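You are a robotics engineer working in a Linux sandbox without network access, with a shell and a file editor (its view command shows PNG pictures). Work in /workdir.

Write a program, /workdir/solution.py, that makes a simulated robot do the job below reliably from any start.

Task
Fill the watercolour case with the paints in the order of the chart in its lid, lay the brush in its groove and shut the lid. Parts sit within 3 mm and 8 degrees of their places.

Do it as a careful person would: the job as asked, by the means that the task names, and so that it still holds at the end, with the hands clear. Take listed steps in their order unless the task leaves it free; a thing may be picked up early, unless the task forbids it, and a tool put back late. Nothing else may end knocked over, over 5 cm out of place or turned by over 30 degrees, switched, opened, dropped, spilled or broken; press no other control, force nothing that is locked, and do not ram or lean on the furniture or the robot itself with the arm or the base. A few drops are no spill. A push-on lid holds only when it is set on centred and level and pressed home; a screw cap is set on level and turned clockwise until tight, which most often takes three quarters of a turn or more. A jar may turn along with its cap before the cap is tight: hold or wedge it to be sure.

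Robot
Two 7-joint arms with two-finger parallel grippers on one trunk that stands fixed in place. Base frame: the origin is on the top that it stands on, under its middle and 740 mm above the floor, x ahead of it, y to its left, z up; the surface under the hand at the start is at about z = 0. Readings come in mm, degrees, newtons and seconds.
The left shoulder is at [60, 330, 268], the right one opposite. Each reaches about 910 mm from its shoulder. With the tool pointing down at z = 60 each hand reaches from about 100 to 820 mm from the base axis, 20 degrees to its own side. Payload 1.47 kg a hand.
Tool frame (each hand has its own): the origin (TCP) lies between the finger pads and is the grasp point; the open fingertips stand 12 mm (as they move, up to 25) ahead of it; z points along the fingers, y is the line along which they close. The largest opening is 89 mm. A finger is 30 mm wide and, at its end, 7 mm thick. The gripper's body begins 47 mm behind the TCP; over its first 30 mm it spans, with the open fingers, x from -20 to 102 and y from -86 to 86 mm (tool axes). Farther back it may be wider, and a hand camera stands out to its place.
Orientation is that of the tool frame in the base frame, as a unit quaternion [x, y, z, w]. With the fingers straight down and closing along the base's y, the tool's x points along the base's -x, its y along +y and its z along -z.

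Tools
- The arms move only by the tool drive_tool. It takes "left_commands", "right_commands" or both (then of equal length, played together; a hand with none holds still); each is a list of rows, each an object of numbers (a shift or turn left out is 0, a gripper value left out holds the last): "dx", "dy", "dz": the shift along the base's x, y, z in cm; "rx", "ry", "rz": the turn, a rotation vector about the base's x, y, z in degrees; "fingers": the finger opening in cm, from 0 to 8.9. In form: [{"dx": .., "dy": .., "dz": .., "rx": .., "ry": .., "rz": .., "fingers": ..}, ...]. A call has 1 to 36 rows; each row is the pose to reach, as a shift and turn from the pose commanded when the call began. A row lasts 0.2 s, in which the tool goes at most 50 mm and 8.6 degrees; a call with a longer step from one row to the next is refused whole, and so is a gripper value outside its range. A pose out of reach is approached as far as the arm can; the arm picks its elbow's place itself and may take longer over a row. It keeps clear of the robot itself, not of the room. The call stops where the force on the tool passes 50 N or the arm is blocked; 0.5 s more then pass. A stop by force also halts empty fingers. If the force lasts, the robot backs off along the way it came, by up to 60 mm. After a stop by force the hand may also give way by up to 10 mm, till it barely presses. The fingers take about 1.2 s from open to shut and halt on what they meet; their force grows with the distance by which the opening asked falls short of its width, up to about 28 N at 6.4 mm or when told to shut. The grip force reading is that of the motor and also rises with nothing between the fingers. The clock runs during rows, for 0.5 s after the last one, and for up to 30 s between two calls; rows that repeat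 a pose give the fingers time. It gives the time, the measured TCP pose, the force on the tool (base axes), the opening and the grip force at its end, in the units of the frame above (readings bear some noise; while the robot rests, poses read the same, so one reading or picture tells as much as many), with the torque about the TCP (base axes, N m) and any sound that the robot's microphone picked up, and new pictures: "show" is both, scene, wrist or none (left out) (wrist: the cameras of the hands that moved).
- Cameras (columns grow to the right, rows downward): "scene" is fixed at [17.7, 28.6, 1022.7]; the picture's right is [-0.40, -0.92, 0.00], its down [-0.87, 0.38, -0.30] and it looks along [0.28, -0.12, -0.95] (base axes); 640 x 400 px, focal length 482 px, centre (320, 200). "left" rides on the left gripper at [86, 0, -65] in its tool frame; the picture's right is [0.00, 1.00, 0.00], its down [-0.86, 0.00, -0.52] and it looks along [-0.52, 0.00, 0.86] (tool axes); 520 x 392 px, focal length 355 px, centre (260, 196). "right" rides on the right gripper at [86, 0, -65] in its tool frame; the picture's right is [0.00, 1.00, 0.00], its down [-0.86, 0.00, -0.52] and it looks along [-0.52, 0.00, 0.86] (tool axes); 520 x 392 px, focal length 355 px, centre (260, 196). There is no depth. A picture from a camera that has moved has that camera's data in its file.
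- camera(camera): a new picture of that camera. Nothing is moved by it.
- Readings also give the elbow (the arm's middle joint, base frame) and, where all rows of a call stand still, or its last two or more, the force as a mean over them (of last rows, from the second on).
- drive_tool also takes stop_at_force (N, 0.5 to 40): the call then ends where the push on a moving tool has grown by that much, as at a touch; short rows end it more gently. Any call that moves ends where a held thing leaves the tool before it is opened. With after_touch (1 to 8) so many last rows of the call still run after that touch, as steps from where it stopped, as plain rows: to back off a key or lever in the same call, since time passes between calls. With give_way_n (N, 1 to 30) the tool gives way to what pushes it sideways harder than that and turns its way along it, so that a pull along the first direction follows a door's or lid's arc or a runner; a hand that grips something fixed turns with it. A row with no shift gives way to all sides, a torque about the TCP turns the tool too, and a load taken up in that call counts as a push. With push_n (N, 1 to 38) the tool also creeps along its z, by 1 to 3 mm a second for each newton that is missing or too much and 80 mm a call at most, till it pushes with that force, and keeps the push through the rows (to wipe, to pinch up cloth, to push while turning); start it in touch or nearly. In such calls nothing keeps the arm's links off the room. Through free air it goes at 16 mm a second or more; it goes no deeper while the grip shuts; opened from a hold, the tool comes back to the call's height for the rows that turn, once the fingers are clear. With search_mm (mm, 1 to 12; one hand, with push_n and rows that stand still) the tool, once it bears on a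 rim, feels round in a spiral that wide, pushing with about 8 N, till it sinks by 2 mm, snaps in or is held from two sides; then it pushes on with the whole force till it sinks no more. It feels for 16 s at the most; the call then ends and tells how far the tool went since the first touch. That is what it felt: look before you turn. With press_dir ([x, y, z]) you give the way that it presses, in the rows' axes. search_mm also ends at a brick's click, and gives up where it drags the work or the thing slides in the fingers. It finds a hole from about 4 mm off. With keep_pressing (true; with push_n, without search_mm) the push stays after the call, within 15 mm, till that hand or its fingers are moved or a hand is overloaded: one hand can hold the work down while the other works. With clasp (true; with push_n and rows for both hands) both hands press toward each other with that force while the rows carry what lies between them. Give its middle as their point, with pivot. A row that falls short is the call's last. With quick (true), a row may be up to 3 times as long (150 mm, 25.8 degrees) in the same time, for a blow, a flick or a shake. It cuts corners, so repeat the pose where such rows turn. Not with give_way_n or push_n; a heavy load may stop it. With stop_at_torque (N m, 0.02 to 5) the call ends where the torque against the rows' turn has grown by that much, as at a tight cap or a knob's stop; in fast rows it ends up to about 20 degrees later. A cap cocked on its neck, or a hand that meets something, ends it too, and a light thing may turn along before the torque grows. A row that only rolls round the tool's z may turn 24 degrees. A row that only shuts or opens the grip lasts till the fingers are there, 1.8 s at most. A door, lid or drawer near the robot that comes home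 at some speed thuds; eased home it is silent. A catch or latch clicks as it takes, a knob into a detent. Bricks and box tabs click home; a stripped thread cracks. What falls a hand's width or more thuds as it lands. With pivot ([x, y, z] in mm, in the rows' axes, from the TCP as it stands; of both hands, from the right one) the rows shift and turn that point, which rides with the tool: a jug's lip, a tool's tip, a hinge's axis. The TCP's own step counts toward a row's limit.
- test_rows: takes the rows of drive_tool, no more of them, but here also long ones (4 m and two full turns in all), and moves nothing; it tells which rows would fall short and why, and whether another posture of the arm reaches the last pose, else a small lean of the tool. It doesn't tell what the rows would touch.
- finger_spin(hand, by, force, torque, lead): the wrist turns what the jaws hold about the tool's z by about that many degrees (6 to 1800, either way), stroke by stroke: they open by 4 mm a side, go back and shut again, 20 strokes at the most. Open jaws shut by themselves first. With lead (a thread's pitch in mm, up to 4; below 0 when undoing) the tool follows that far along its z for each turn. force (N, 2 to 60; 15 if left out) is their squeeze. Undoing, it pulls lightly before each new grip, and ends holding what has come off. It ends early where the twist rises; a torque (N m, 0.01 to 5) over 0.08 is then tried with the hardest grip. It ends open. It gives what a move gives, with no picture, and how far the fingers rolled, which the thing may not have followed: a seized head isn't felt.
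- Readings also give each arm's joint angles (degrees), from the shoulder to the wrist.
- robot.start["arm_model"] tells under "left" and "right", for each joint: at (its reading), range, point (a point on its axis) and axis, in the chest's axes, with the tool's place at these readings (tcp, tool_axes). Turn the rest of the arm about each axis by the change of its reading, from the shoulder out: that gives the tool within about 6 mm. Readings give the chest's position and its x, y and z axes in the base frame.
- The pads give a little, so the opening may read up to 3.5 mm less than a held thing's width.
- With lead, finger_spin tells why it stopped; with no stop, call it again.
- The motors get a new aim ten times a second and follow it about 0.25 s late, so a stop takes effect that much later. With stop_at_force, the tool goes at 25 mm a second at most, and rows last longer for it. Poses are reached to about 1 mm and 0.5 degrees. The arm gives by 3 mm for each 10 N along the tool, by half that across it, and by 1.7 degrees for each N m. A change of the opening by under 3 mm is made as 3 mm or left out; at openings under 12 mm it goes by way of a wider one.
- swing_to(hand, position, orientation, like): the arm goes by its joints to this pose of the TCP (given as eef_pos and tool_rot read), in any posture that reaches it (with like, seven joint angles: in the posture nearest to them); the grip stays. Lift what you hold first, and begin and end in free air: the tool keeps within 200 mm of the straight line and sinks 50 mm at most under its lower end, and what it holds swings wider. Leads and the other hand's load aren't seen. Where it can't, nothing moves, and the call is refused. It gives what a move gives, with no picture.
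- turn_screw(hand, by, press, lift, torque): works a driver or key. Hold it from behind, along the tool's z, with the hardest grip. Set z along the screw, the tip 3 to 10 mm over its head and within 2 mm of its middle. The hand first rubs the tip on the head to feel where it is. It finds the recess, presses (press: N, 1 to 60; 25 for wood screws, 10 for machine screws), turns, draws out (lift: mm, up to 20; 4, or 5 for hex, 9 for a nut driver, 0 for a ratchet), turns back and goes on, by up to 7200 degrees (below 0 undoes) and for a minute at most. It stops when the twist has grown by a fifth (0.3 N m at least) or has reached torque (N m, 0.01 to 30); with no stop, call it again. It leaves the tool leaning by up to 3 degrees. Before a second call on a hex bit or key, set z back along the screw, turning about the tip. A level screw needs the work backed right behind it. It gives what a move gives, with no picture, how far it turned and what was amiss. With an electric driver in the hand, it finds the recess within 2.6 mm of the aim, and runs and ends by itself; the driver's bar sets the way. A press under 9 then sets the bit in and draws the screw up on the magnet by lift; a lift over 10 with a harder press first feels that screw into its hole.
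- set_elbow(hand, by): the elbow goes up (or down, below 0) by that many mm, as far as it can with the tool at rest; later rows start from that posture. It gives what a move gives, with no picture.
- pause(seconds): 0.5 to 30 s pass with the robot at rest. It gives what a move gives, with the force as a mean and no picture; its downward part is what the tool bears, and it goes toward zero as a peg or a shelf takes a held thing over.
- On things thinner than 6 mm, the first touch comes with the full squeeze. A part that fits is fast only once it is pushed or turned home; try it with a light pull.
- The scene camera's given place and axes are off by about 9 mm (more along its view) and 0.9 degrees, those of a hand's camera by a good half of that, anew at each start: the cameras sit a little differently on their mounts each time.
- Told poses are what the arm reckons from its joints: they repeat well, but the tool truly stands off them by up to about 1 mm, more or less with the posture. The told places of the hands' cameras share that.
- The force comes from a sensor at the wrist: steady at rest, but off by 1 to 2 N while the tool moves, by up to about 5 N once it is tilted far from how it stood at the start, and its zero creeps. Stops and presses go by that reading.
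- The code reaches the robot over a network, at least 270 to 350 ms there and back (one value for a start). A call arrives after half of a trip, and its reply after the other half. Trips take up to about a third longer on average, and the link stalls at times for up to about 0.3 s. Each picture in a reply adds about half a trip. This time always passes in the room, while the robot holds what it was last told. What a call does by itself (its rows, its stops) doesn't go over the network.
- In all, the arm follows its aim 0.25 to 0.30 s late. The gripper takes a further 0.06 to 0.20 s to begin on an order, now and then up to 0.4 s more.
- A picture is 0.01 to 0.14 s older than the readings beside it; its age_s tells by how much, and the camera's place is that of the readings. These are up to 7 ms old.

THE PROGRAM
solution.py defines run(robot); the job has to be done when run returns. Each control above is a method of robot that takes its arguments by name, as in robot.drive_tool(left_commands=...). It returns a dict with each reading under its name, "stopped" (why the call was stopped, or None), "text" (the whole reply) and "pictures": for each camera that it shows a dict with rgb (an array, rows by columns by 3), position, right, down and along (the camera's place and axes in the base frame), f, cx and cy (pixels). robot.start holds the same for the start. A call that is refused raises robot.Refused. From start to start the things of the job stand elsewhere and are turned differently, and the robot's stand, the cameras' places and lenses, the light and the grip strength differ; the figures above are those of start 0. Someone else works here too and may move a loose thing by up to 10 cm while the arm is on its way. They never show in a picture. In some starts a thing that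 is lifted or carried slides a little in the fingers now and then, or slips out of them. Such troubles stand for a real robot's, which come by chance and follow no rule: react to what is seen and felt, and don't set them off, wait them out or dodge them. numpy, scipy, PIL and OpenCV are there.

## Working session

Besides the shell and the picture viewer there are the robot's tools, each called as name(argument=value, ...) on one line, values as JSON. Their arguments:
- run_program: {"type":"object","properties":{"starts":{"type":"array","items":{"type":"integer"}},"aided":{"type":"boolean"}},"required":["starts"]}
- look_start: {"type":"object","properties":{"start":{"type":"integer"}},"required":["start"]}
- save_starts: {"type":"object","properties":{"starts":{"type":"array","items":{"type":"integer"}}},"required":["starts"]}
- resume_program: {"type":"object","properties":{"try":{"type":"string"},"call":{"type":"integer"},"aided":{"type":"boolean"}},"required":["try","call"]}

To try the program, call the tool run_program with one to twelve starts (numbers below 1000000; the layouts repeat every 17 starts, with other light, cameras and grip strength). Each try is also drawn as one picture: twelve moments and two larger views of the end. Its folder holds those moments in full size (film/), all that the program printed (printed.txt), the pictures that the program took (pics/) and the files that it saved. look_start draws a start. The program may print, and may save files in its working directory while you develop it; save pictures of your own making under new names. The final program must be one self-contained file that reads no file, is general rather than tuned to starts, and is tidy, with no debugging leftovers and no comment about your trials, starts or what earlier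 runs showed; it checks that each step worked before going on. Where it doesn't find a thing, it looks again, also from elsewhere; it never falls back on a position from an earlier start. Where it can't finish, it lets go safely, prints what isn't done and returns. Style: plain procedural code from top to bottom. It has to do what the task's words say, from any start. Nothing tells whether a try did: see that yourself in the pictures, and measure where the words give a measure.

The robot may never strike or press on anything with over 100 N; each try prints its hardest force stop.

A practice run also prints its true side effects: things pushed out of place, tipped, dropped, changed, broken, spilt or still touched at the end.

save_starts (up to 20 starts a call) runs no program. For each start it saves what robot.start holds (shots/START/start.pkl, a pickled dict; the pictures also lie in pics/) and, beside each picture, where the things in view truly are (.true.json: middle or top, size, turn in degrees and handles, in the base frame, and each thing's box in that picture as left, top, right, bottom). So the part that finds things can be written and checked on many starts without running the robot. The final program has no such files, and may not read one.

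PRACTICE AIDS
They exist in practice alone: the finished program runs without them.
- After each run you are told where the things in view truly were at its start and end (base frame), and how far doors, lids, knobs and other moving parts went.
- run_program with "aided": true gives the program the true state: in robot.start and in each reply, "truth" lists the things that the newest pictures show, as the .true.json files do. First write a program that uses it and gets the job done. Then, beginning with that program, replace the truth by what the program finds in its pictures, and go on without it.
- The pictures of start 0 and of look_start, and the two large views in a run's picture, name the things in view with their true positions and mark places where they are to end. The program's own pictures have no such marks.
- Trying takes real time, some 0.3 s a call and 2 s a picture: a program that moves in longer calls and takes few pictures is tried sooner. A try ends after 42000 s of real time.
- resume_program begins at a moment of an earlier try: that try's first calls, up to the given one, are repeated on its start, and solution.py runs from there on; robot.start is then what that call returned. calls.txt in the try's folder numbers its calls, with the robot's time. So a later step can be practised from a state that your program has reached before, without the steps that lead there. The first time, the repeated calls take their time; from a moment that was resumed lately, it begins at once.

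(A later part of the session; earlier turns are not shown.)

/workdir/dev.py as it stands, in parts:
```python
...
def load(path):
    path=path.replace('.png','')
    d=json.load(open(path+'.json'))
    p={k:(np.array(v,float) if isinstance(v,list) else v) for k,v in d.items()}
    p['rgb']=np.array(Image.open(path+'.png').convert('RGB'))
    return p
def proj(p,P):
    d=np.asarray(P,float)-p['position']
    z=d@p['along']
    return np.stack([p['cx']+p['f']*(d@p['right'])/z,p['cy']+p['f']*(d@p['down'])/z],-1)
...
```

View /workdir/v/a.png

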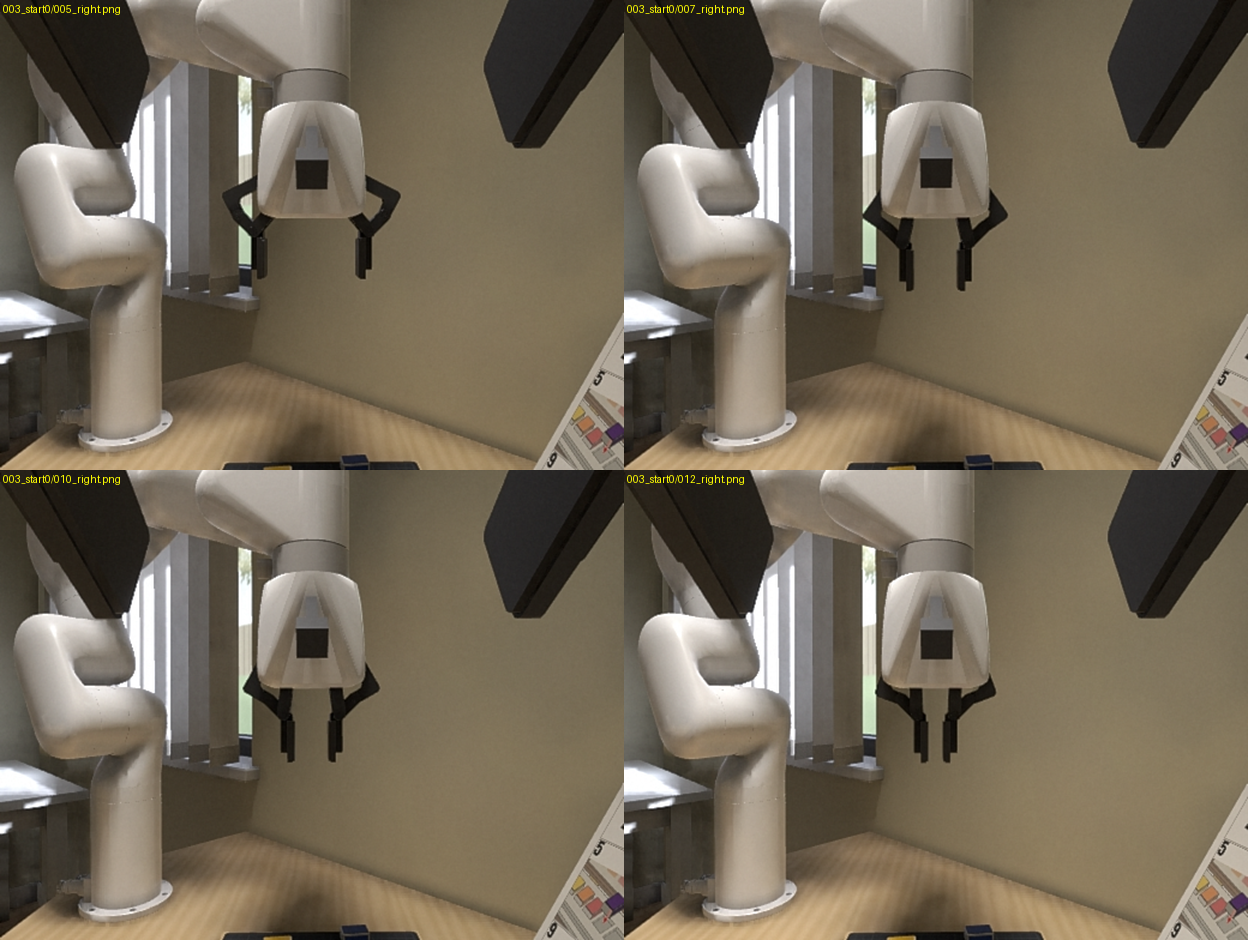

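```bash
cd /workdir; cat > exp_head.py <<'EOF'
import numpy as np, pickle
from scipy.spatial.transform import Rotation as Rot
D = Rot.from_quat([0, 1, 0, 0])
def ori(yaw, pitch=0, roll=0):
    return Rot.from_euler('z', yaw, degrees=True) * Rot.from_euler('y', pitch, degrees=True) * Rot.from_euler('x', roll, degrees=True) * D
def pose(r, h):
    return np.array(r[h+'_eef_pos'], float), Rot.from_quat(r[h+'_tool_rot'])
S={'log':[]}
def init(robot):
    S['robot']=robot; S['st']=robot.start
    for h in ('left','right'): S[h]=pose(robot.start,h)
def go(h, p, R, show=None, fingers=None, step=35, hold=1, tag='', **kw):
    robot=S['robot']
    p=np.array(p,float)
    p0, R0 = S[h]
    d = p - p0
    rv = (R * R0.inv()).as_rotvec(degrees=True)
    n = int(max(1, np.ceil(np.linalg.norm(d)/step), np.ceil(np.linalg.norm(rv)/7)))
    rows = []
    for i in list(range(1, n+1)) + [n]*hold:
        f = i/n
        row = dict(dx=d[0]*f/10, dy=d[1]*f/10, dz=d[2]*f/10, rx=rv[0]*f, ry=rv[1]*f, rz=rv[2]*f)
        if fingers is not None: row['fingers'] = fingers/10
        rows.append(row)
    kw[h+'_commands']= rows
    if show: kw['show'] = show
    st = S['st'] = robot.drive_tool(**kw)
    m=pose(st,h)
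    S[h]=(p,R)
    if st['stopped']:
        f=np.clip((m[0]-p0)@d/max(d@d,1e-9),0,1); S[h]=(p0+f*d,Rot.from_rotvec(rv*f,degrees=True)*R0)
    extra=[l[:150] for l in st['text'].split('\n') if not l.startswith(('left_','right_','chest','t:','stopped')) and 'joints allow' not in l]
    print(st['t'],tag,h,np.round(p,1),'err',np.round(m[0]-p,1),np.round((m[1]*R.inv()).as_rotvec(degrees=True),2),'F',st[h+'_force'],'w',st[h+'_width'],st[h+'_grip_force'],(st['stopped'] or '')[:60],extra)
    if show: S['log'].append(dict(tag=tag,hand=h,cmd=(p,R.as_quat()),st=dict(st)))
    return st
def save():
    pickle.dump(S['log'],open('log.pkl','wb'))
EOF
cp exp_head.py solution.py; cat >> solution.py <<'EOF'
def run(robot):
    init(robot)
    T={t['name']:t for t in robot.start['truth']}
    c=np.array(T['watercolour case']['centre'][:2]+[0.]); cy=T['watercolour case']['yaw']+90
    a=np.radians(cy); eu=np.array([np.sin(a),-np.cos(a),0]); ev=np.array([-np.cos(a),-np.sin(a),0]); ez=np.array([0,0,1.])
    def cp(u,v,z): return c+u*eu+v*ev+z*ez
    for h,names,park in (('left',['yellow'],[300,200,250]),('right',['orange'],[330,-400,250])):
        go(h,[S[h][0][0],S[h][0][1],330],D,fingers=89)
        go(h,cp(0,0,330),ori(cy),'wrist',tag='cal')
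        go(h,cp(0,60,200),ori(cy),'wrist',tag='cal')
        go(h,cp(0,20,200),ori(cy,20),'wrist',tag='cal')
        go(h,cp(40,30,190),ori(cy+45),'wrist',tag='cal')
        go(h,cp(70,10,220),ori(cy+90),'wrist',tag='cal')
        go(h,cp(0,10,220),ori(cy+90,20),'wrist',tag='cal')
        go(h,cp(0,20,130),ori(cy+90),'wrist',fingers=60,tag='cal')
        go(h,cp(0,20,200),ori(cy+90))
        for k,n in enumerate(names):
            t=T[n+' paint block']; b=np.array(t['centre'],float); b[2]=0; by=t['yaw']+180
            go(h,b+[0,0,200],ori(by),'wrist',fingers=89,tag='blk')
            go(h,b+[0,0,110],ori(by),'wrist',fingers=60,tag='blk')
            go(h,b+[0,0,70],ori(by),'wrist',fingers=48,tag='blk')
            go(h,b+[0,0,41.5],ori(by),'wrist',tag='blk')
            go(h,b+[0,0,41.5],ori(by),'wrist',fingers=24,hold=0,tag='grip')
            go(h,b+[0,0,90],ori(by),'wrist',tag='lift')
            u=(-3+(h=='right'))*26.2
            go(h,cp(u,-11,90),ori(cy+90),'wrist',tag='hover')
            go(h,cp(u,-11,72),ori(cy+90),'wrist',tag='hover')
            for du,dv in ((0.5,0),(1,0),(0,0),(0,0.5),(0,1),(0,0)):
                go(h,cp(u+du,-11+dv,72),ori(cy+90),'wrist',tag='jog')
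            go(h,cp(u,-11,61),ori(cy+90),'wrist',tag='low')
            go(h,cp(u,-11,50),ori(cy+90),'wrist',tag='in',stop_at_force=3,step=1.5,hold=0)
            go(h,S[h][0],S[h][1],'wrist',fingers=40,tag='rel',hold=0)
            go(h,cp(u,-11,90),ori(cy+90),'wrist',tag='up')
        if h=='right':
            t=T['travel brush']; b=np.array(t['centre'],float); b[2]=0; by=t['yaw']+180; b[1]+=12
            go(h,b+[0,0,200],ori(by),'wrist',fingers=89,tag='brush')
            go(h,b+[0,0,110],ori(by),'wrist',fingers=60,tag='brush')
            go(h,b+[0,0,44],ori(by),'wrist',fingers=30,tag='brush')
            go(h,b+[0,0,44],ori(by),'wrist',fingers=0,hold=0,tag='bgrip')
            go(h,b+[0,0,90],ori(by),'wrist',tag='blift')
            go(h,cp(-12,31.5,90),ori(cy+90),'wrist',tag='bhover')
            go(h,cp(-12,31.5,65),ori(cy+90),'wrist',tag='bhover')
            go(h,cp(-12,31.5,45),ori(cy+90),'wrist',tag='bin',stop_at_force=3,step=1.5,hold=0)
            go(h,S[h][0]+[0,0,0.5],S[h][1],'wrist',fingers=22,tag='brel',hold=0)
            go(h,cp(-12,31.5,90),ori(cy+90),'wrist',tag='bup')
            go(h,cp(0,60,200),ori(cy),'wrist',fingers=89,tag='end')
        go(h,park,ori(0),fingers=89)
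    save()
EOF
```

```text
(no output)
```

run_program(starts=[0], aided=true)

```text
start 0: the program ran to its end; ended at 138 s after 67 calls; force stops 0; side effects: none; picture: runs/004_start0/film.png
truly, at the start (base frame, mm): watercolour case middle [301.0, -115.0, 17.0], turned -87.0 degrees; yellow paint block middle [292.0, 181.0, 17.0], turned -84.0 degrees; orange paint block middle [325.0, -336.0, 17.0], turned -101.0 degrees; red paint block middle [387.0, 146.0, 17.0], turned -76.0 degrees; purple paint block middle [391.0, -426.0, 17.0], turned -92.0 degrees; blue paint block middle [381.0, 206.0, 17.0], turned -85.0 degrees; green paint block middle [286.0, 106.0, 17.0], turned -102.0 degrees; brown paint block middle [394.0, -306.0, 17.0], turned -76.0 degrees; travel brush middle [255.0, -368.0, 23.0], turned -90.0 degrees; watercolour case lid middle [382.0, -110.0, 68.0], turned to 112.0 degrees (shut 0.0, open 112.0); leaflet middle [607.0, -99.0, 133.0], turned -90.0 degrees; pink paint block middle [381.0, 87.0, 17.0], turned -93.0 degrees; black craft board middle [336.0, -113.0, 5.0], turned -87.0 degrees; black craft board middle [342.0, 146.0, 5.0], turned -90.0 degrees; teal paint block middle [399.0, -364.0, 17.0], turned -82.0 degrees; black craft board middle [340.0, -366.0, 11.0], turned -89.0 degrees
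truly, at the end (base frame, mm): watercolour case middle [301.0, -115.0, 17.0], turned -87.0 degrees; yellow paint block middle [307.0, -36.0, 27.0], turned -87.0 degrees; orange paint block middle [309.0, -63.0, 27.0], turned -87.0 degrees; red paint block middle [387.0, 146.0, 17.0], turned -76.0 degrees; purple paint block middle [391.0, -426.0, 17.0], turned -92.0 degrees; blue paint block middle [381.0, 206.0, 17.0], turned -85.0 degrees; green paint block middle [286.0, 106.0, 17.0], turned -102.0 degrees; brown paint block middle [394.0, -306.0, 17.0], turned -76.0 degrees; travel brush middle [270.0, -116.0, 25.0], turned -87.0 degrees; teal paint block middle [399.0, -364.0, 17.0], turned -82.0 degrees; black craft board middle [340.0, -366.0, 11.0], turned -89.0 degrees; black craft board middle [342.0, 146.0, 5.0], turned -90.0 degrees; pink paint block middle [381.0, 87.0, 17.0], turned -93.0 degrees; watercolour case lid middle [382.0, -110.0, 68.0], turned to 112.0 degrees (shut 0.0, open 112.0); black craft board middle [336.0, -113.0, 5.0], turned -87.0 degrees; leaflet middle [607.0, -99.0, 133.0], turned -90.0 degrees
truly, parts that move: watercolour case lid turns from 0 (shut) to 112 (open) degrees: 112 at the start, 112 to 112 on the way, 112 at the end
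5] F [0.2, 0.2, -0.1] w 32.0 27.6  []
95.3 jog right [309.3 -63.1  72. ] err [-0.5 -0.2 -0.2] [-0.07 -0.25 -0.25] F [0.1, 0.0, -0.1] w 32.0 27.6  []
96.8 jog right [309.2 -62.1  72. ] err [-0.1 -0.  -0.3] [-0.07 -0.25 -0.25] F [0.2, -0.1, 0.1] w 32.0 26.9  []
98.3 jog right [308.7 -62.1  72. ] err [ 0.4 -0.1 -0.3] [-0.07 -0.25 -0.25] F [0.1, 0.0, 0.0] w 32.0 27.5  []
99.8 jog right [308.2 -62.1  72. ] err [-0.   0.  -0.3] [-0.07 -0.25 -0.25] F [0.1, 0.0, 0.0] w 32.0 27.2  []
101.3 jog right [309.2 -62.1  72. ] err [-0.  -0.2 -0.4] [-0.07 -0.25 -0.25] F [0.1, 0.0, 0.0] w 32.0 27.7  []
102.8 low right [309.2 -62.1  61. ] err [-0.   0.2  0.5] [-0.07 -0.25 -0.25] F [0.2, 0.0, 0.1] w 32.0 27.0  []
104.8 in right [309.2 -62.1  50. ] err [-0.2  0.3  6.3] [-0.07 -0.25 -0.25] F [-0.1, -0.2, -0.1] w 32.0 27.1 stopped in row 5 (right hand): the force on the tool changed []
106.5 rel right [309.2 -62.1  56.3] err [-0.1  0.4  0.2] [-0.07 -0.25 -0.25] F [0.3, 0.0, 0.1] w 40.0 0.0  []
108.0 up right [309.2 -62.1  90. ] err [0.3 0.6 0.2] [-0.07 -0.25 -0.25] F [-0.1, 0.3, -0.1] w 40.0 0.0  []
111.3 brush right [ 255. -356.  200.] err [-0.3  0.1 -0.4] [ 0.08 -0.08  0.  ] F [0.3, 0.3, 0.0] w 88.4 0.0  []
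113.2 brush right [ 255. -356.  110.] err [-0.4  0.4  0.5] [-0.08  0.08  0.  ] F [0.4, 0.0, 0.3] w 59.5 0.2  []
116.3 brush right [ 255. -356.   44.] err [-0.4  0.8  0.6] [-0.08  0.08  0.  ] F [0.2, 0.0, 0.3] w 29.6 0.1  []
118.2 bgrip right [ 255. -356.   44.] err [-0.3  0.8  0.7] [-0.08 -0.08  0.  ] F [0.2, -0.1, 0.2] w 11.7 27.8  []
119.9 blift right [ 255. -356.   90.] err [ 0.  -0.3  0.3] [0. 0. 0.] F [0.0, 0.1, 0.0] w 11.7 27.9  []
122.8 bhover right [ 268.9 -104.7   90. ] err [-0.2  0.4  0.6] [ 0.   -0.16 -0.25] F [0.3, 0.0, 0.1] w 11.7 27.4  []
124.2 bhover right [ 268.9 -104.7   65. ] err [1.  0.2 0.4] [ 0.   -0.16 -0.25] F [0.4, 0.1, 0.0] w 11.7 28.2  []
127.8 bin right [ 268.9 -104.7   45. ] err [-0.   0.1  4.9] [ 0.   -0.16 -0.25] F [0.1, 0.0, 0.4] w 11.7 27.7 stopped in row 13 (right hand): the force on the tool change []
129.3 brel right [ 268.9 -104.7   50.4] err [ 0.1  0.1 -0.4] [ 0.   -0.16 -0.25] F [0.4, 0.1, 0.6] w 21.6 0.1  []
131.0 bup right [ 268.9 -104.7   90. ] err [-0.1  0.1  0. ] [ 0.   -0.16 -0.25] F [0.2, 0.0, -0.2] w 21.6 0.0  []
134.9 end right [ 241.1 -118.1  200. ] err [ 0.1 -0.3 -0.7] [-0.11 -0.   -0.14] F [0.2, 0.1, 0.1] w 88.9 0.0  []
138.0  right [ 330. -400.  250.] err [-0.3 -0.8 -0.4] [-0.11 -0.11  0.23] F [0.2, 0.2, 0.0] w 88.9 0.1  []
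```

```bash
cd /workdir; ls runs/004_start0; cut -c1-135 runs/004_start0/printed.txt | sed -n '9,27p'; cat >> dev.py <<'EOF'
import pickle
def loadlog(run):
    return pickle.load(open(f'runs/{run}/log.pkl','rb'))
def montage(ims,cols,out,sc=1.0,labels=None,gamma=1.0):
    ims=[np.ascontiguousarray(((i/255.)**gamma*255).astype(np.uint8)) for i in ims]
    ims=[cv2.resize(i,None,fx=sc,fy=sc,interpolation=cv2.INTER_CUBIC if sc>1 else cv2.INTER_AREA) for i in ims]
    w=max(i.shape[1] for i in ims);h=max(i.shape[0] for i in ims)
    W=np.zeros((h*((len(ims)+cols-1)//cols),w*cols,3),np.uint8)
    for k,i in enumerate(ims):
        if labels: cv2.putText(i,str(labels[k]),(3,14),0,0.45,(0,255,0))
        W[(k//cols)*h:(k//cols)*h+i.shape[0],(k%cols)*w:(k%cols)*w+i.shape[1]]=i
    Image.fromarray(W).save(out)
EOF
python3 -c "
from dev import *
L=loadlog('004_start0')
print([(i,l['tag']) for i,l in enumerate(L)])
ix=[4,6,9,10,11,12,14,21,22,24,57,59]
montage([L[i]['st']['pictures'][L[i]['hand']]['rgb'][::-1,::-1] for i in ix],3,'v/a.png',0.9,[(i,L[i]['tag']) for i in ix])
"
```

```text
calls.txt
film
film.png
log.pkl
pics
printed.txt
solution.py
19.1  left [ 281. -116.  200.] err [-0.4  0.1  0.3] [ 0.   -0.16 -0.08] F [-0.1, -0.2, 0.2] w 60.1 0.0  []
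22.0 blk left [292. 181. 200.] err [-0.5  0.8  0. ] [-0.07 -0.25 -0.09] F [-0.1, -0.1, -0.1] w 88.9 0.0  []
23.9 blk left [292. 181. 110.] err [-0.7  0.4  0.3] [ 0.09 -0.24 -0.16] F [-0.2, -0.1, 0.0] w 60.1 0.0  []
25.6 blk left [292. 181.  70.] err [-0.3  0.   0.2] [ 0.01 -0.16 -0.16] F [-0.1, -0.1, 0.2] w 48.1 0.0  []
27.1 blk left [292.  181.   41.5] err [-0.5  1.   0.5] [ 0.02 -0.32 -0.09] F [-0.2, 0.3, 0.0] w 48.1 0.0  []
29.5 grip left [292.  181.   41.5] err [-0.6  0.9  0.7] [ 0.02 -0.32 -0.16] F [-0.2, 0.0, 0.2] w 32.0 27.2  []
31.2 lift left [292. 181.  90.] err [-1.   0.5  0.1] [ 0.01 -0.16 -0.09] F [0.0, -0.2, 0.0] w 32.0 27.2  []
33.9 hover left [307.9 -35.9  90. ] err [-0.2  0.   0.4] [0.16 0.   0.32] F [0.0, -0.1, -0.3] w 32.0 27.4  []
35.4 hover left [307.9 -35.9  72. ] err [-0.5  0.5  0.1] [0.16 0.   0.32] F [0.1, 0.3, 0.1] w 32.0 27.0  []
36.9 jog left [307.9 -36.4  72. ] err [-0.4  1.   0.2] [0.16 0.   0.32] F [0.1, 0.0, -0.2] w 32.0 27.9  []
38.4 jog left [307.9 -36.9  72. ] err [-0.6  0.2  0.2] [0.16 0.   0.32] F [0.3, -0.1, -0.4] w 32.0 27.3  []
39.9 jog left [307.9 -35.9  72. ] err [-0.2  0.4  0.2] [0.16 0.   0.32] F [0.0, -0.2, -0.3] w 32.0 27.7  []
41.4 jog left [307.4 -36.   72. ] err [0.3 0.4 0.2] [0.16 0.   0.32] F [0.0, -0.1, -0.1] w 32.0 27.8  []
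42.9 jog left [306.9 -36.   72. ] err [-0.4  0.8  0.1] [0.16 0.   0.32] F [0.0, -0.2, 0.0] w 32.0 27.8  []
44.3 jog left [307.9 -35.9  72. ] err [-0.4  0.1  0.2] [0.16 0.   0.32] F [0.1, -0.1, -0.3] w 32.0 27.4  []
45.8 low left [307.9 -35.9  61. ] err [-0.7  0.7 -0.2] [0.16 0.   0.32] F [0.2, -0.3, -0.5] w 32.0 26.9  []
48.5 in left [307.9 -35.9  50. ] err [-0.3  0.1  3.2] [0.16 0.   0.32] F [0.2, -0.2, 0.3] w 32.0 27.2 stopped in row 8 (left hand): the
50.0 rel left [307.9 -35.9  53.2] err [-0.4  0.2 -0.1] [ 0.16  0.   -0.  ] F [0.2, 0.0, -0.2] w 40.0 0.1  []
51.7 up left [307.9 -35.9  90. ] err [-0.5  0.   0.2] [ 0.16  0.   -0.  ] F [0.2, 0.0, -0.1] w 40.0 0.1  []
[(0, 'cal'), (1, 'cal'), (2, 'cal'), (3, 'cal'), (4, 'cal'), (5, 'cal'), (6, 'cal'), (7, 'blk'), (8, 'blk'), (9, 'blk'), (10, 'blk'), (11, 'grip'), (12, 'lift'), (13, 'hover'), (14, 'hover'), (15, 'jog'), (16, 'jog'), (17, 'jog'), (18, 'jog'), (19, 'jog'), (20, 'jog'), (21, 'low'), (22, 'in'), (23, 'rel'), (24, 'up'), (25, 'cal'), (26, 'cal'), (27, 'cal'), (28, 'cal'), (29, 'cal'), (30, 'cal'), (31, 'cal'), (32, 'blk'), (33, 'blk'), (34, 'blk'), (35, 'blk'), (36, 'grip'), (37, 'lift'), (38, 'hover'), (39, 'hover'), (40, 'jog'), (41, 'jog'), (42, 'jog'), (43, 'jog'), (44, 'jog'), (45, 'jog'), (46, 'low'), (47, 'in'), (48, 'rel'), (49, 'up'), (50, 'brush'), (51, 'brush'), (52, 'brush'), (53, 'bgrip'), (54, 'blift'), (55, 'bhover'), (56, 'bhover'), (57, 'bin'), (58, 'brel'), (59, 'bup'), (60, 'end')]
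```

View /workdir/v/a.png

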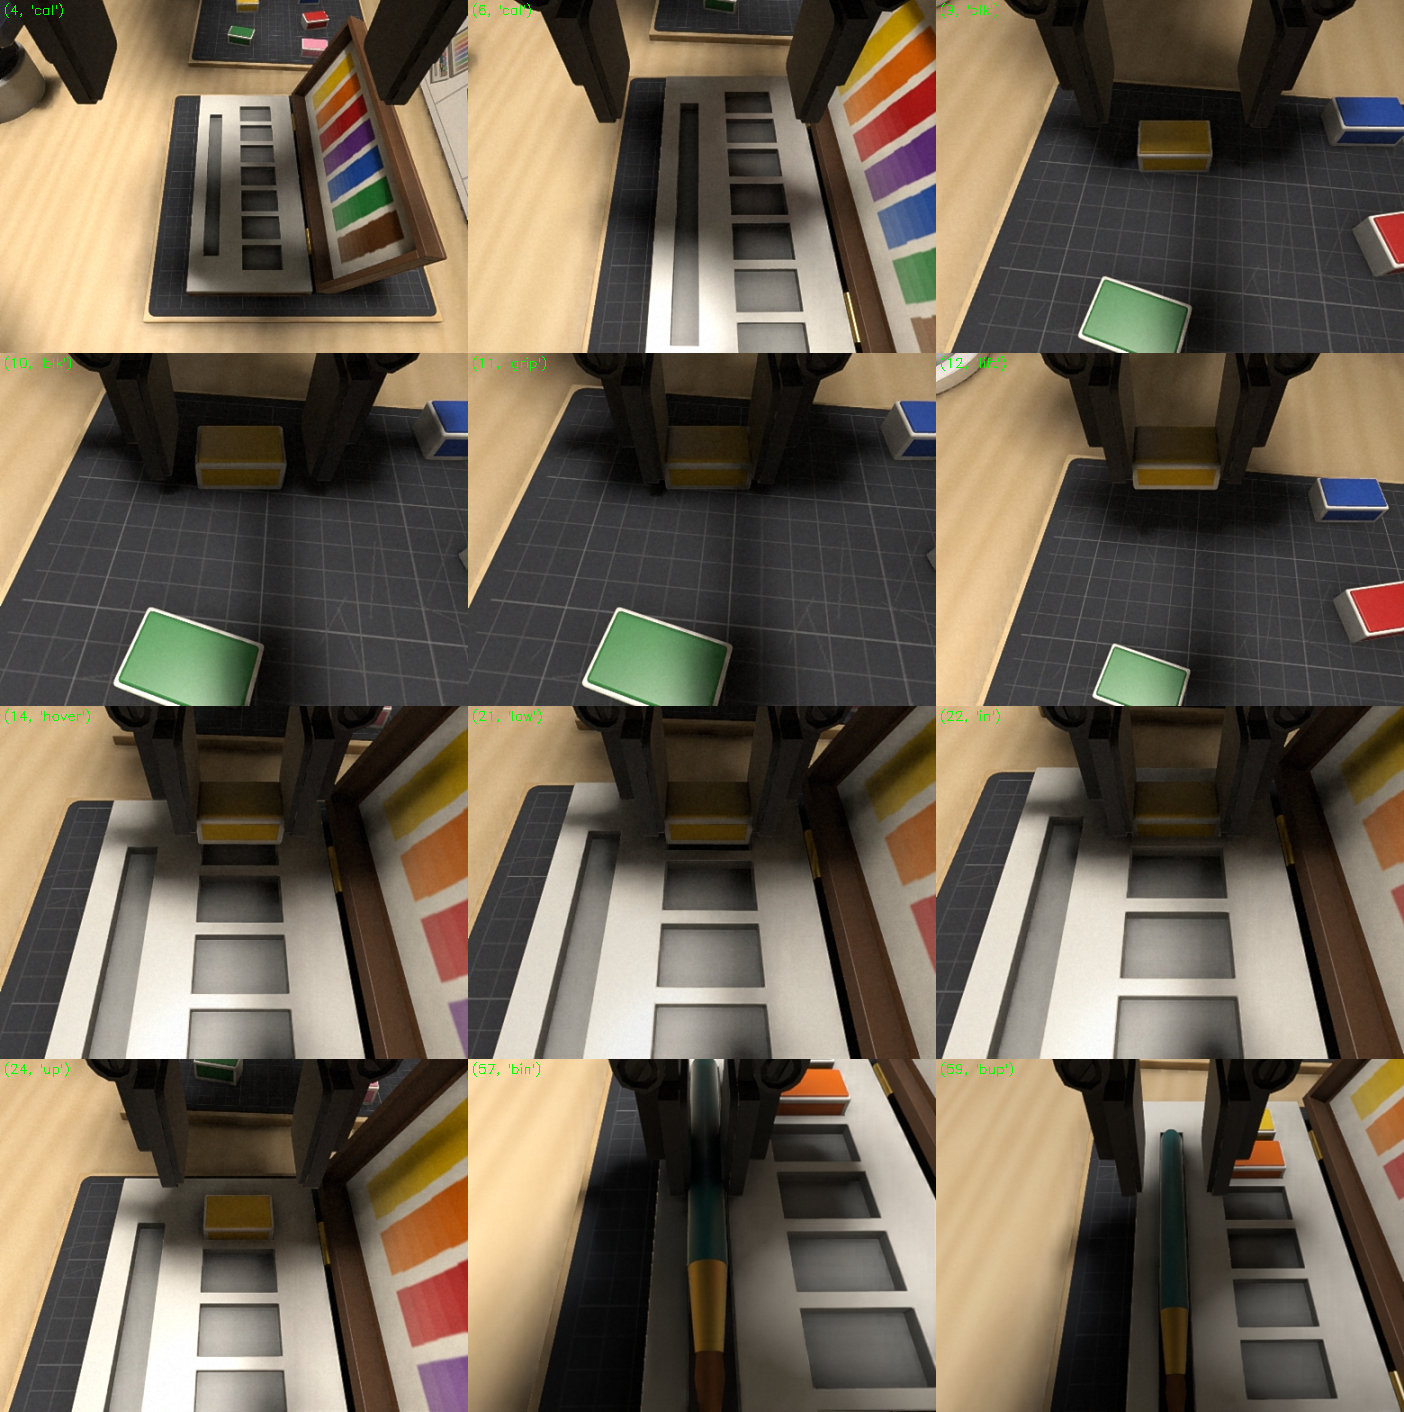

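```bash
cd /workdir; python3 -c "
from dev import *
L=loadlog('004_start0')
g=lambda i:L[i]['st']['pictures'][L[i]['hand']]['rgb'][::-1,::-1]
crops=[g(10)[272:392,110:310],g(14)[60:180,165:365],g(39)[60:180,165:365],g(34)[100:220,165:365],g(33)[130:250,165:365],g(46)[60:180,165:365]]
montage(crops,2,'v/a.png',3.5,gamma=0.6)
"
```

```text
(no output)
```

View /workdir/v/a.png

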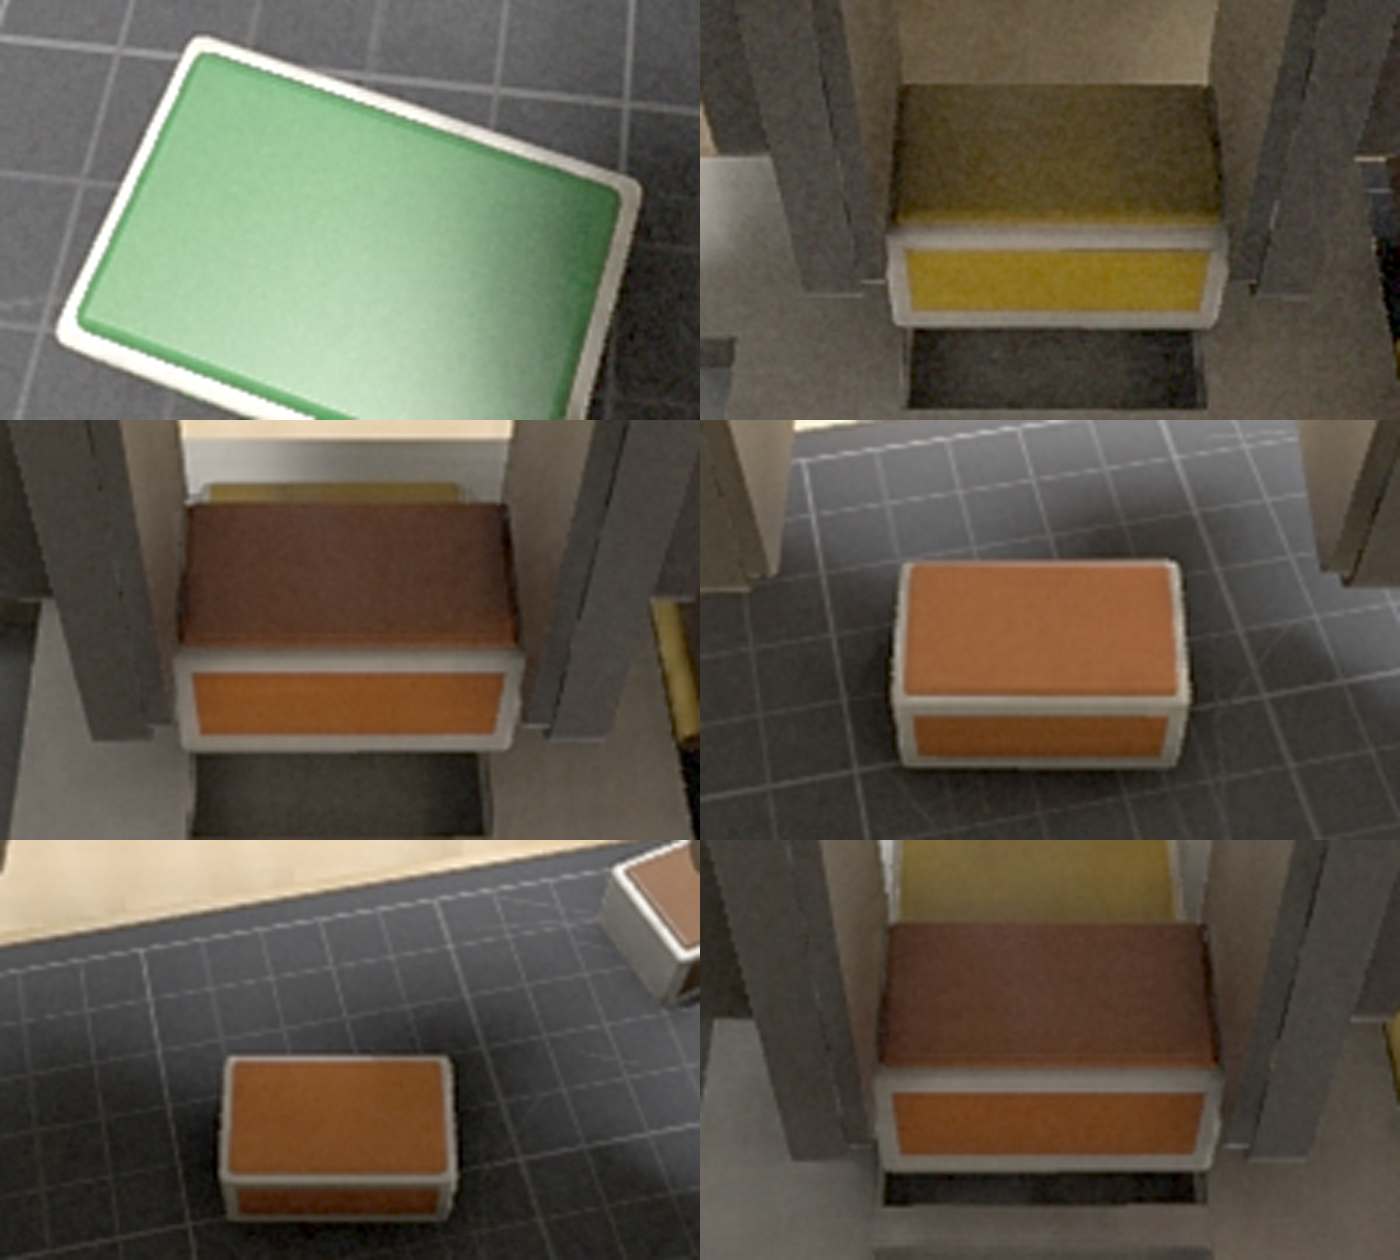

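```bash
cd /workdir; cat > t1.py <<'EOF'
from dev import *
from scipy.spatial.transform import Rotation as Rot
from scipy.optimize import least_squares
from scipy.ndimage import map_coordinates, gaussian_filter1d
np.set_printoptions(precision=2,suppress=True,linewidth=170)
L=loadlog('004_start0')
def rect(cu,cv,w,l,sign,step=3,m=1.5):
    P=[];N=[];T=[]
    for s in (-1,1):
        for t in np.linspace(-l/2+m,l/2-m,max(2,int(l/step))): P.append((cu+s*w/2,cv+t,0));N.append((s*sign,0,0));T.append((0,1,0))
        for t in np.linspace(-w/2+m,w/2-m,max(2,int(w/step))): P.append((cu+t,cv+s*l/2,0));N.append((0,s*sign,0));T.append((1,0,0))
    return np.array(P),np.array(N,float),np.array(T,float)
def model(d):
    R=[rect((k-3)*d[2],d[3],21.2,33.2,1) for k in range(7)]
    return R
def edges(d):
    out=[]
    for (cu,cv,w,l,w0,l0,s) in [((k-3)*d[2],d[3],d[0],d[1],21.2,33.2,1) for k in range(7)]+[(0,d[6],d[4],d[5],154,13,1),(0,0,212,d[7],212,100,-1)]:
        P,N,T=rect(0,0,w0,l0,s); P=P*[w/w0,l/l0,1]+[cu,cv,0]; out.append((P,N,T))
    return [np.vstack(x) for x in zip(*out)]
def cam(pic,c):
    C=np.stack([pic['right'],pic['down'],pic['along']],1); C=Rot.from_matrix(C).as_matrix()
    return pic['position']+C@c[:3], C@Rot.from_rotvec(c[3:6],degrees=True).as_matrix()
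def pr(o,C,P,k1=0,f=355.2):
    q=(P-o)@C; x=q[:,:2]/q[:,2:]
    x=x*(1+k1*(x**2).sum(1,keepdims=True))
    return x*f+[259.5,195.5]
def caseR(yaw):
    a=np.radians(yaw); return np.array([[np.sin(a),-np.cos(a),0],[-np.cos(a),-np.sin(a),0],[0,0,1]]).T
def find(g,uv,n,r):
    s=np.arange(-r-1,r+1.01,0.5); t=np.stack([-n[:,1],n[:,0]],1)
    pf=0
    for a in (-1,0,1):
        X=uv[:,None]+s[None,:,None]*n[:,None]+a*t[:,None]
        pf=pf+map_coordinates(g,[X[...,1],X[...,0]],order=1,mode='nearest')/3
    d=gaussian_filter1d(pf,1.4,axis=1,order=1)*2
    k=d[:,2:-2].argmax(1)+2; i=np.arange(len(k))
    a,b,c=d[i,k-1],d[i,k],d[i,k+1]
    ok=(b>=a)&(b>=c)&(b>0.04*pf[i,k]+0.8)
    off=s[k]+0.5*0.5*(a-c)/np.minimum(a-2*b+c,-1e-6)
    return uv+off[:,None]*n,ok
d0=np.array([21.2,33.2,26.2,-11,154.5,13,31.5,100])
def measure(pic,o,C,Rc,pc,d,r,k1=0):
    P,N,T=edges(d); W=P@Rc.T+pc
    uv=pr(o,C,W,k1); t=pr(o,C,W+T@Rc.T*.1,k1)-uv; nn=pr(o,C,W+N@Rc.T*.1,k1)-uv
    n=np.stack([-t[:,1],t[:,0]],1); n/=np.linalg.norm(n,axis=1,keepdims=True); n*=np.sign((n*nn).sum(1))[:,None]
    m,ok=find(pic['rgb'].mean(2),uv,n,r)
    ok&=(uv>6).all(1)&(uv<[514,386]).all(1)&(((W-o)@C)[:,2]>20)
    return m,n,ok
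if __name__=='__main__':
  for hand in ('left','right'):
    V=[l for l in L if l['hand']==hand and l['tag'] in('cal','hover','jog','low')]
    for l in V[:14]:
        pic=l['st']['pictures'][hand]; R=Rot.from_quat(l['cmd'][1])
        print(l['tag'],'cam-cmd',R.inv().apply(pic['position']-l['cmd'][0]),'cam-read',R.inv().apply(pic['position']-l['st'][hand+'_eef_pos']), R.inv().apply(pic['along'])*100)
    V=V[:7]
    x=np.r_[np.zeros(6),301,-115,3,d0,0,0,25]
    for r in (9,6,4,2,2):
        M=[]
        for l in V:
            pic=l['st']['pictures'][hand]; o,C=cam(pic,x[:6]); M.append(measure(pic,o,C,caseR(x[8]),np.r_[x[6:8],x[19]],x[9:17],r,x[17]))
        def res(x):
            out=[(x[9:17]-d0)*(30 if r>4 else 0.01),[x[17]*(1e4 if r>4 else 0.1),(x[19]-25)*10]]
            W=edges(x[9:17])[0]@caseR(x[8]).T+np.r_[x[6:8],x[19]]
            for l,(m,n,ok) in zip(V,M):
                o,C=cam(l['st']['pictures'][hand],x[:6]); out.append((((pr(o,C,W,x[17])-m)*n).sum(1)+x[18])[ok])
            return np.concatenate(out)
        s=least_squares(res,x,loss='cauchy',f_scale=max(r/4,.5)); x=s.x
        print(r,len(s.fun),np.median(abs(s.fun)),x)
    # free pose per view
    for l in [l for l in L if l['hand']==hand and l['tag'] in('cal','hover','jog','low')]:
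        pic=l['st']['pictures'][hand]; y=np.zeros(6)
        o,C=cam(pic,x[:6]); W=edges(x[9:17])[0]@caseR(x[8]).T+np.r_[x[6:8],x[19]]
        for r in (4,2):
            Ry=Rot.from_rotvec(y[3:],degrees=True).as_matrix()
            m,n,ok=measure(pic,o+y[:3],Ry@C,caseR(x[8]),np.r_[x[6:8],x[19]],x[9:17],r,x[17])
            s=least_squares(lambda y:(((pr(o+y[:3],Rot.from_rotvec(y[3:],degrees=True).as_matrix()@C,W,x[17])-m)*n).sum(1)+x[18])[ok],y,loss='cauchy',f_scale=.3); y=s.x
        R=Rot.from_quat(l['cmd'][1])
        print(l['tag'],ok.sum(),'med %.2f'%np.median(abs(s.fun)),'vis-toldcam',y,'toldcam-cmd',pic['position']-l['cmd'][0]-R.apply([86,0,-65]),'read-cmd',l['st'][hand+'_eef_pos']-l['cmd'][0])
EOF
python3 t1.py
```

```text
cal cam-cmd [ 85.78  -1.11 -64.6 ] cam-read [ 85.68  -1.12 -64.6 ] [-52.05  -0.22  85.39]
cal cam-cmd [ 86.16  -1.05 -65.1 ] cam-read [ 85.67  -0.92 -64.7 ] [-51.99  -0.19  85.42]
cal cam-cmd [ 85.85  -0.7  -65.28] cam-read [ 86.02  -1.03 -64.89] [-52.09  -0.22  85.36]
cal cam-cmd [ 86.82  -1.29 -65.4 ] cam-read [ 87.1   -1.45 -64.6 ] [-52.02   0.01  85.41]
cal cam-cmd [ 87.74  -0.93 -64.7 ] cam-read [ 87.77  -0.91 -64.8 ] [-51.85  -0.    85.51]
cal cam-cmd [ 87.27  -0.65 -64.65] cam-read [ 87.95  -0.73 -64.4 ] [-51.76  -0.15  85.57]
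cal cam-cmd [ 87.38  -0.2  -65.1 ] cam-read [ 87.55  -0.52 -64.9 ] [-51.8   -0.34  85.54]
hover cam-cmd [ 87.54  -0.95 -65.1 ] cam-read [ 87.58  -1.12 -64.7 ] [-51.83   0.22  85.51]
hover cam-cmd [ 87.54  -0.95 -64.8 ] cam-read [ 88.09  -1.39 -64.7 ] [-51.93   0.2   85.46]
jog cam-cmd [ 87.04  -1.05 -65.  ] cam-read [ 88.09  -1.39 -64.8 ] [-51.92   0.22  85.46]
jog cam-cmd [ 87.63  -0.79 -65.2 ] cam-read [ 87.89  -1.4  -65.  ] [-51.9    0.23  85.48]
jog cam-cmd [ 87.55  -1.15 -64.9 ] cam-read [ 87.99  -1.3  -64.7 ] [-51.89   0.21  85.48]
jog cam-cmd [ 87.65  -1.64 -64.9 ] cam-read [ 87.99  -1.3  -64.7 ] [-51.89   0.2   85.48]
jog cam-cmd [ 87.18  -0.87 -64.7 ] cam-read [ 87.98  -1.2  -64.6 ] [-51.87   0.21  85.5 ]
9 3754 0.20696646457341203 [   2.74   -0.61   -0.72    0.12   -0.16   -0.01  302.25 -115.92    3.07   21.17   33.18   26.17  -11.01  154.51   13.26   31.27   99.39   -0.      0.06   24.39]
6 3873 0.18811633315960655 [   2.83   -0.69   -0.71    0.11   -0.19   -0.01  302.26 -115.93    3.05   21.15   33.18   26.16  -11.01  154.51   13.29   31.26   99.29   -0.      0.06   24.47]
4 3871 0.1692399258343916 [   2.76   -0.74   -0.39    0.09   -0.17   -0.02  302.24 -115.94    3.05   20.88   32.93   26.13  -11.02  154.7    13.13   31.21   99.25   -0.      0.18   24.55]
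2 3847 0.16258261275963515 [   2.8    -0.84   -0.44    0.07   -0.18   -0.02  302.24 -115.95    3.04   20.76   32.82   26.13  -11.04  154.47   13.02   31.21   99.23   -0.      0.25   24.59]
2 3847 0.1628157490486116 [   2.79   -0.84   -0.45    0.07   -0.18   -0.02  302.24 -115.95    3.04   20.76   32.82   26.13  -11.03  154.47   13.02   31.21   99.23   -0.      0.25   24.6 ]
cal 562 med 0.11 vis-toldcam [ 2.68  1.07  1.48 -0.16  0.42  0.01] toldcam-cmd [ 0.28 -1.1  -0.4 ] read-cmd [-0.1  0.   0. ]
cal 554 med 0.13 vis-toldcam [ 0.98  0.24  0.84 -0.06  0.28 -0.  ] toldcam-cmd [-0.1  -1.06  0.1 ] read-cmd [-0.48 -0.16  0.4 ]
cal 568 med 0.10 vis-toldcam [ 1.28 -0.4   0.63  0.08  0.29  0.  ] toldcam-cmd [ 0.27 -0.69  0.21] read-cmd [0.27 0.35 0.3 ]
cal 568 med 0.14 vis-toldcam [ 0.71  0.41  0.82 -0.11  0.23 -0.03] toldcam-cmd [ 0.41 -1.47  0.4 ] read-cmd [0.07 0.32 0.8 ]
cal 565 med 0.15 vis-toldcam [-2.22  0.68  0.78 -0.21 -0.47 -0.01] toldcam-cmd [ 1.02 -1.69 -0.3 ] read-cmd [ 0.02  0.03 -0.1 ]
cal 568 med 0.16 vis-toldcam [-0.02  1.48  0.64 -0.29 -0.01 -0.04] toldcam-cmd [ 0.72 -1.27  0.11] read-cmd [-0.11  0.72  0.  ]
cal 453 med 0.18 vis-toldcam [-0.44  0.58  0.24 -0.16 -0.12 -0.03] toldcam-cmd [ 0.27 -1.37  0.1 ] read-cmd [-0.33  0.15  0.2 ]
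hover 265 med 0.21 vis-toldcam [ 0.51  0.42  0.57 -0.15 -0.07 -0.02] toldcam-cmd [ 1.03 -1.49  0.1 ] read-cmd [-0.17  0.03  0.4 ]
hover 253 med 0.27 vis-toldcam [ 0.75  0.67  0.38 -0.18  0.07 -0.01] toldcam-cmd [ 1.03 -1.49 -0.2 ] read-cmd [-0.47  0.53  0.1 ]
jog 250 med 0.28 vis-toldcam [ 0.29  0.64  0.44 -0.13 -0.15 -0.01] toldcam-cmd [ 1.1  -0.99  0.  ] read-cmd [-0.4   1.03  0.2 ]
jog 262 med 0.35 vis-toldcam [ 0.47  0.76  0.13 -0.15  0.04 -0.01] toldcam-cmd [ 0.88 -1.59  0.2 ] read-cmd [-0.62  0.23  0.2 ]
jog 251 med 0.29 vis-toldcam [ 0.12  0.66  0.36 -0.08 -0.17 -0.01] toldcam-cmd [ 1.23 -1.49 -0.1 ] read-cmd [-0.17  0.43  0.2 ]
jog 250 med 0.30 vis-toldcam [ 0.28  0.77  0.38 -0.12 -0.09  0.  ] toldcam-cmd [ 1.73 -1.56 -0.1 ] read-cmd [0.33 0.36 0.2 ]
jog 250 med 0.36 vis-toldcam [ 1.3   0.96  0.34 -0.15  0.27  0.01] toldcam-cmd [ 0.93 -1.13 -0.3 ] read-cmd [-0.37  0.78  0.1 ]
jog 254 med 0.31 vis-toldcam [ 0.78  0.76  0.21 -0.13  0.1  -0.  ] toldcam-cmd [ 1.23 -1.59 -0.1 ] read-cmd [-0.37  0.13  0.2 ]
low 247 med 0.25 vis-toldcam [ 0.33  0.54  0.03 -0.1  -0.1   0.  ] toldcam-cmd [ 0.63 -1.09 -0.3 ] read-cmd [-0.67  0.73 -0.2 ]
cal cam-cmd [ 86.21   0.21 -64.  ] cam-read [ 86.11   0.21 -64.9 ] [-51.68  -0.05  85.61]
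cal cam-cmd [ 85.77   0.53 -64.5 ] cam-read [ 85.7    0.29 -64.9 ] [-51.67  -0.03  85.62]
cal cam-cmd [ 85.53  -0.1  -64.22] cam-read [ 86.09   0.07 -64.97] [-51.86   0.42  85.5 ]
cal cam-cmd [ 85.71  -0.43 -64.7 ] cam-read [ 85.95   0.11 -64.9 ] [-51.63  -0.02  85.64]
cal cam-cmd [ 86.21  -0.31 -64.6 ] cam-read [ 86.02   0.   -64.6 ] [-51.93  -0.19  85.46]
cal cam-cmd [ 85.41   0.05 -65.22] cam-read [ 85.95  -0.24 -65.13] [-51.62  -0.35  85.65]
cal cam-cmd [ 85.49  -0.4  -64.4 ] cam-read [ 85.93  -0.2  -64.8 ] [-51.64  -0.38  85.63]
hover cam-cmd [ 85.22   0.1  -64.2 ] cam-read [ 85.9   0.4 -65. ] [-51.69  -0.59  85.6 ]
hover cam-cmd [ 86.2    0.35 -64.5 ] cam-read [ 85.9   0.3 -64.8] [-51.65  -0.62  85.62]
jog cam-cmd [ 85.6    0.35 -64.7 ] cam-read [ 85.9   0.3 -64.8] [-51.66  -0.62  85.62]
jog cam-cmd [ 86.09   0.7  -64.7 ] cam-read [ 85.91   0.2  -64.9 ] [-51.65  -0.63  85.63]
jog cam-cmd [ 86.     0.34 -64.5 ] cam-read [ 86.01   0.2  -64.8 ] [-51.66  -0.62  85.62]
jog cam-cmd [ 86.    -0.16 -64.5 ] cam-read [ 85.91   0.2  -64.8 ] [-51.65  -0.62  85.63]
jog cam-cmd [ 85.76   0.23 -64.7 ] cam-read [ 85.81   0.19 -65.  ] [-51.64  -0.63  85.64]
9 3891 0.21754864618823183 [   2.17    2.04    1.74    0.44   -0.43    0.1   301.48 -113.68    3.14   21.18   33.19   26.2   -10.99  154.51   13.25   31.32   99.24    0.      0.06   23.29]
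6 3873 0.21398282538401583 [   2.18    2.05    1.72    0.44   -0.43    0.12  301.45 -113.68    3.12   21.17   33.19   26.19  -10.99  154.51   13.33   31.29   99.12    0.      0.03   23.33]
4 3873 0.20121474906392256 [   2.11    2.05    1.7     0.43   -0.42    0.11  301.44 -113.71    3.12   20.99   33.04   26.16  -11.    154.77   13.24   31.25   99.1     0.      0.1    23.42]
2 3828 0.1903566109348372 [   2.11    1.89    1.71    0.4    -0.42    0.1   301.44 -113.74    3.13   20.88   32.96   26.15  -11.    154.71   13.16   31.25   99.09    0.      0.14   23.45]
2 3827 0.19196683858223848 [   2.11    1.89    1.72    0.4    -0.42    0.1   301.44 -113.74    3.13   20.87   32.96   26.15  -11.    154.7    13.16   31.25   99.09    0.      0.15   23.46]
cal 561 med 0.13 vis-toldcam [ 2.24  1.4   1.25 -0.2   0.35 -0.07] toldcam-cmd [-0.22  0.2  -1.  ] read-cmd [-0.1  0.  -0.9]
cal 554 med 0.12 vis-toldcam [ 0.24  1.24  0.6  -0.19  0.12 -0.09] toldcam-cmd [ 0.2   0.54 -0.5 ] read-cmd [-0.08  0.24 -0.4 ]
cal 563 med 0.12 vis-toldcam [ 0.85  1.32  0.3  -0.28  0.19 -0.04] toldcam-cmd [ 0.17 -0.09 -0.89] read-cmd [ 0.27 -0.15 -0.9 ]
cal 558 med 0.11 vis-toldcam [ 0.87  1.25  1.46 -0.3   0.3  -0.08] toldcam-cmd [ 0.51 -0.07 -0.3 ] read-cmd [ 0.57 -0.18 -0.2 ]
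cal 556 med 0.15 vis-toldcam [-1.19  0.85  0.53 -0.26 -0.21 -0.02] toldcam-cmd [ 0.32 -0.19 -0.4 ] read-cmd [ 0.32 -0.17  0.  ]
cal 553 med 0.14 vis-toldcam [-0.03  0.49  0.33 -0.08 -0.03 -0.04] toldcam-cmd [-0.08  0.63  0.01] read-cmd [-0.31  0.52 -0.1 ]
cal 464 med 0.18 vis-toldcam [-0.86  0.69  0.44 -0.21 -0.24 -0.07] toldcam-cmd [ 0.37  0.53 -0.6 ] read-cmd [ 0.17  0.45 -0.4 ]
hover 282 med 0.22 vis-toldcam [ 0.26  0.94  0.   -0.17 -0.03 -0.01] toldcam-cmd [-0.14  0.78 -0.8 ] read-cmd [ 0.26  0.7  -0.8 ]
hover 275 med 0.30 vis-toldcam [-0.23  0.57  0.01 -0.06 -0.21 -0.06] toldcam-cmd [-0.34 -0.22 -0.5 ] read-cmd [-0.04 -0.3  -0.3 ]
jog 274 med 0.24 vis-toldcam [-0.12  0.61  0.01 -0.08 -0.19 -0.07] toldcam-cmd [-0.37  0.38 -0.3 ] read-cmd [-0.07  0.3  -0.1 ]
jog 275 med 0.27 vis-toldcam [ 0.07  0.78 -0.08 -0.15 -0.06 -0.03] toldcam-cmd [-0.7  -0.12 -0.3 ] read-cmd [-0.49 -0.21 -0.2 ]
jog 273 med 0.26 vis-toldcam [-0.12  0.6   0.08 -0.08 -0.18 -0.08] toldcam-cmd [-0.34 -0.02 -0.5 ] read-cmd [-0.14 -0.   -0.3 ]
jog 274 med 0.25 vis-toldcam [-0.13  0.49  0.07 -0.06 -0.18 -0.08] toldcam-cmd [ 0.16  0.   -0.5 ] read-cmd [ 0.36 -0.08 -0.3 ]
jog 273 med 0.27 vis-toldcam [ 0.62  0.98 -0.22 -0.21  0.14 -0.01] toldcam-cmd [-0.24  0.23 -0.3 ] read-cmd [-0.04  0.05 -0.3 ]
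jog 274 med 0.23 vis-toldcam [-0.17  0.74  0.05 -0.09 -0.2  -0.06] toldcam-cmd [-0.34 -0.12 -0.6 ] read-cmd [-0.04 -0.2  -0.4 ]
low 265 med 0.34 vis-toldcam [ 0.33  1.11  0.05 -0.25 -0.05 -0.01] toldcam-cmd [-0.44 -0.02  0.1 ] read-cmd [-0.04  0.2   0.5 ]
```

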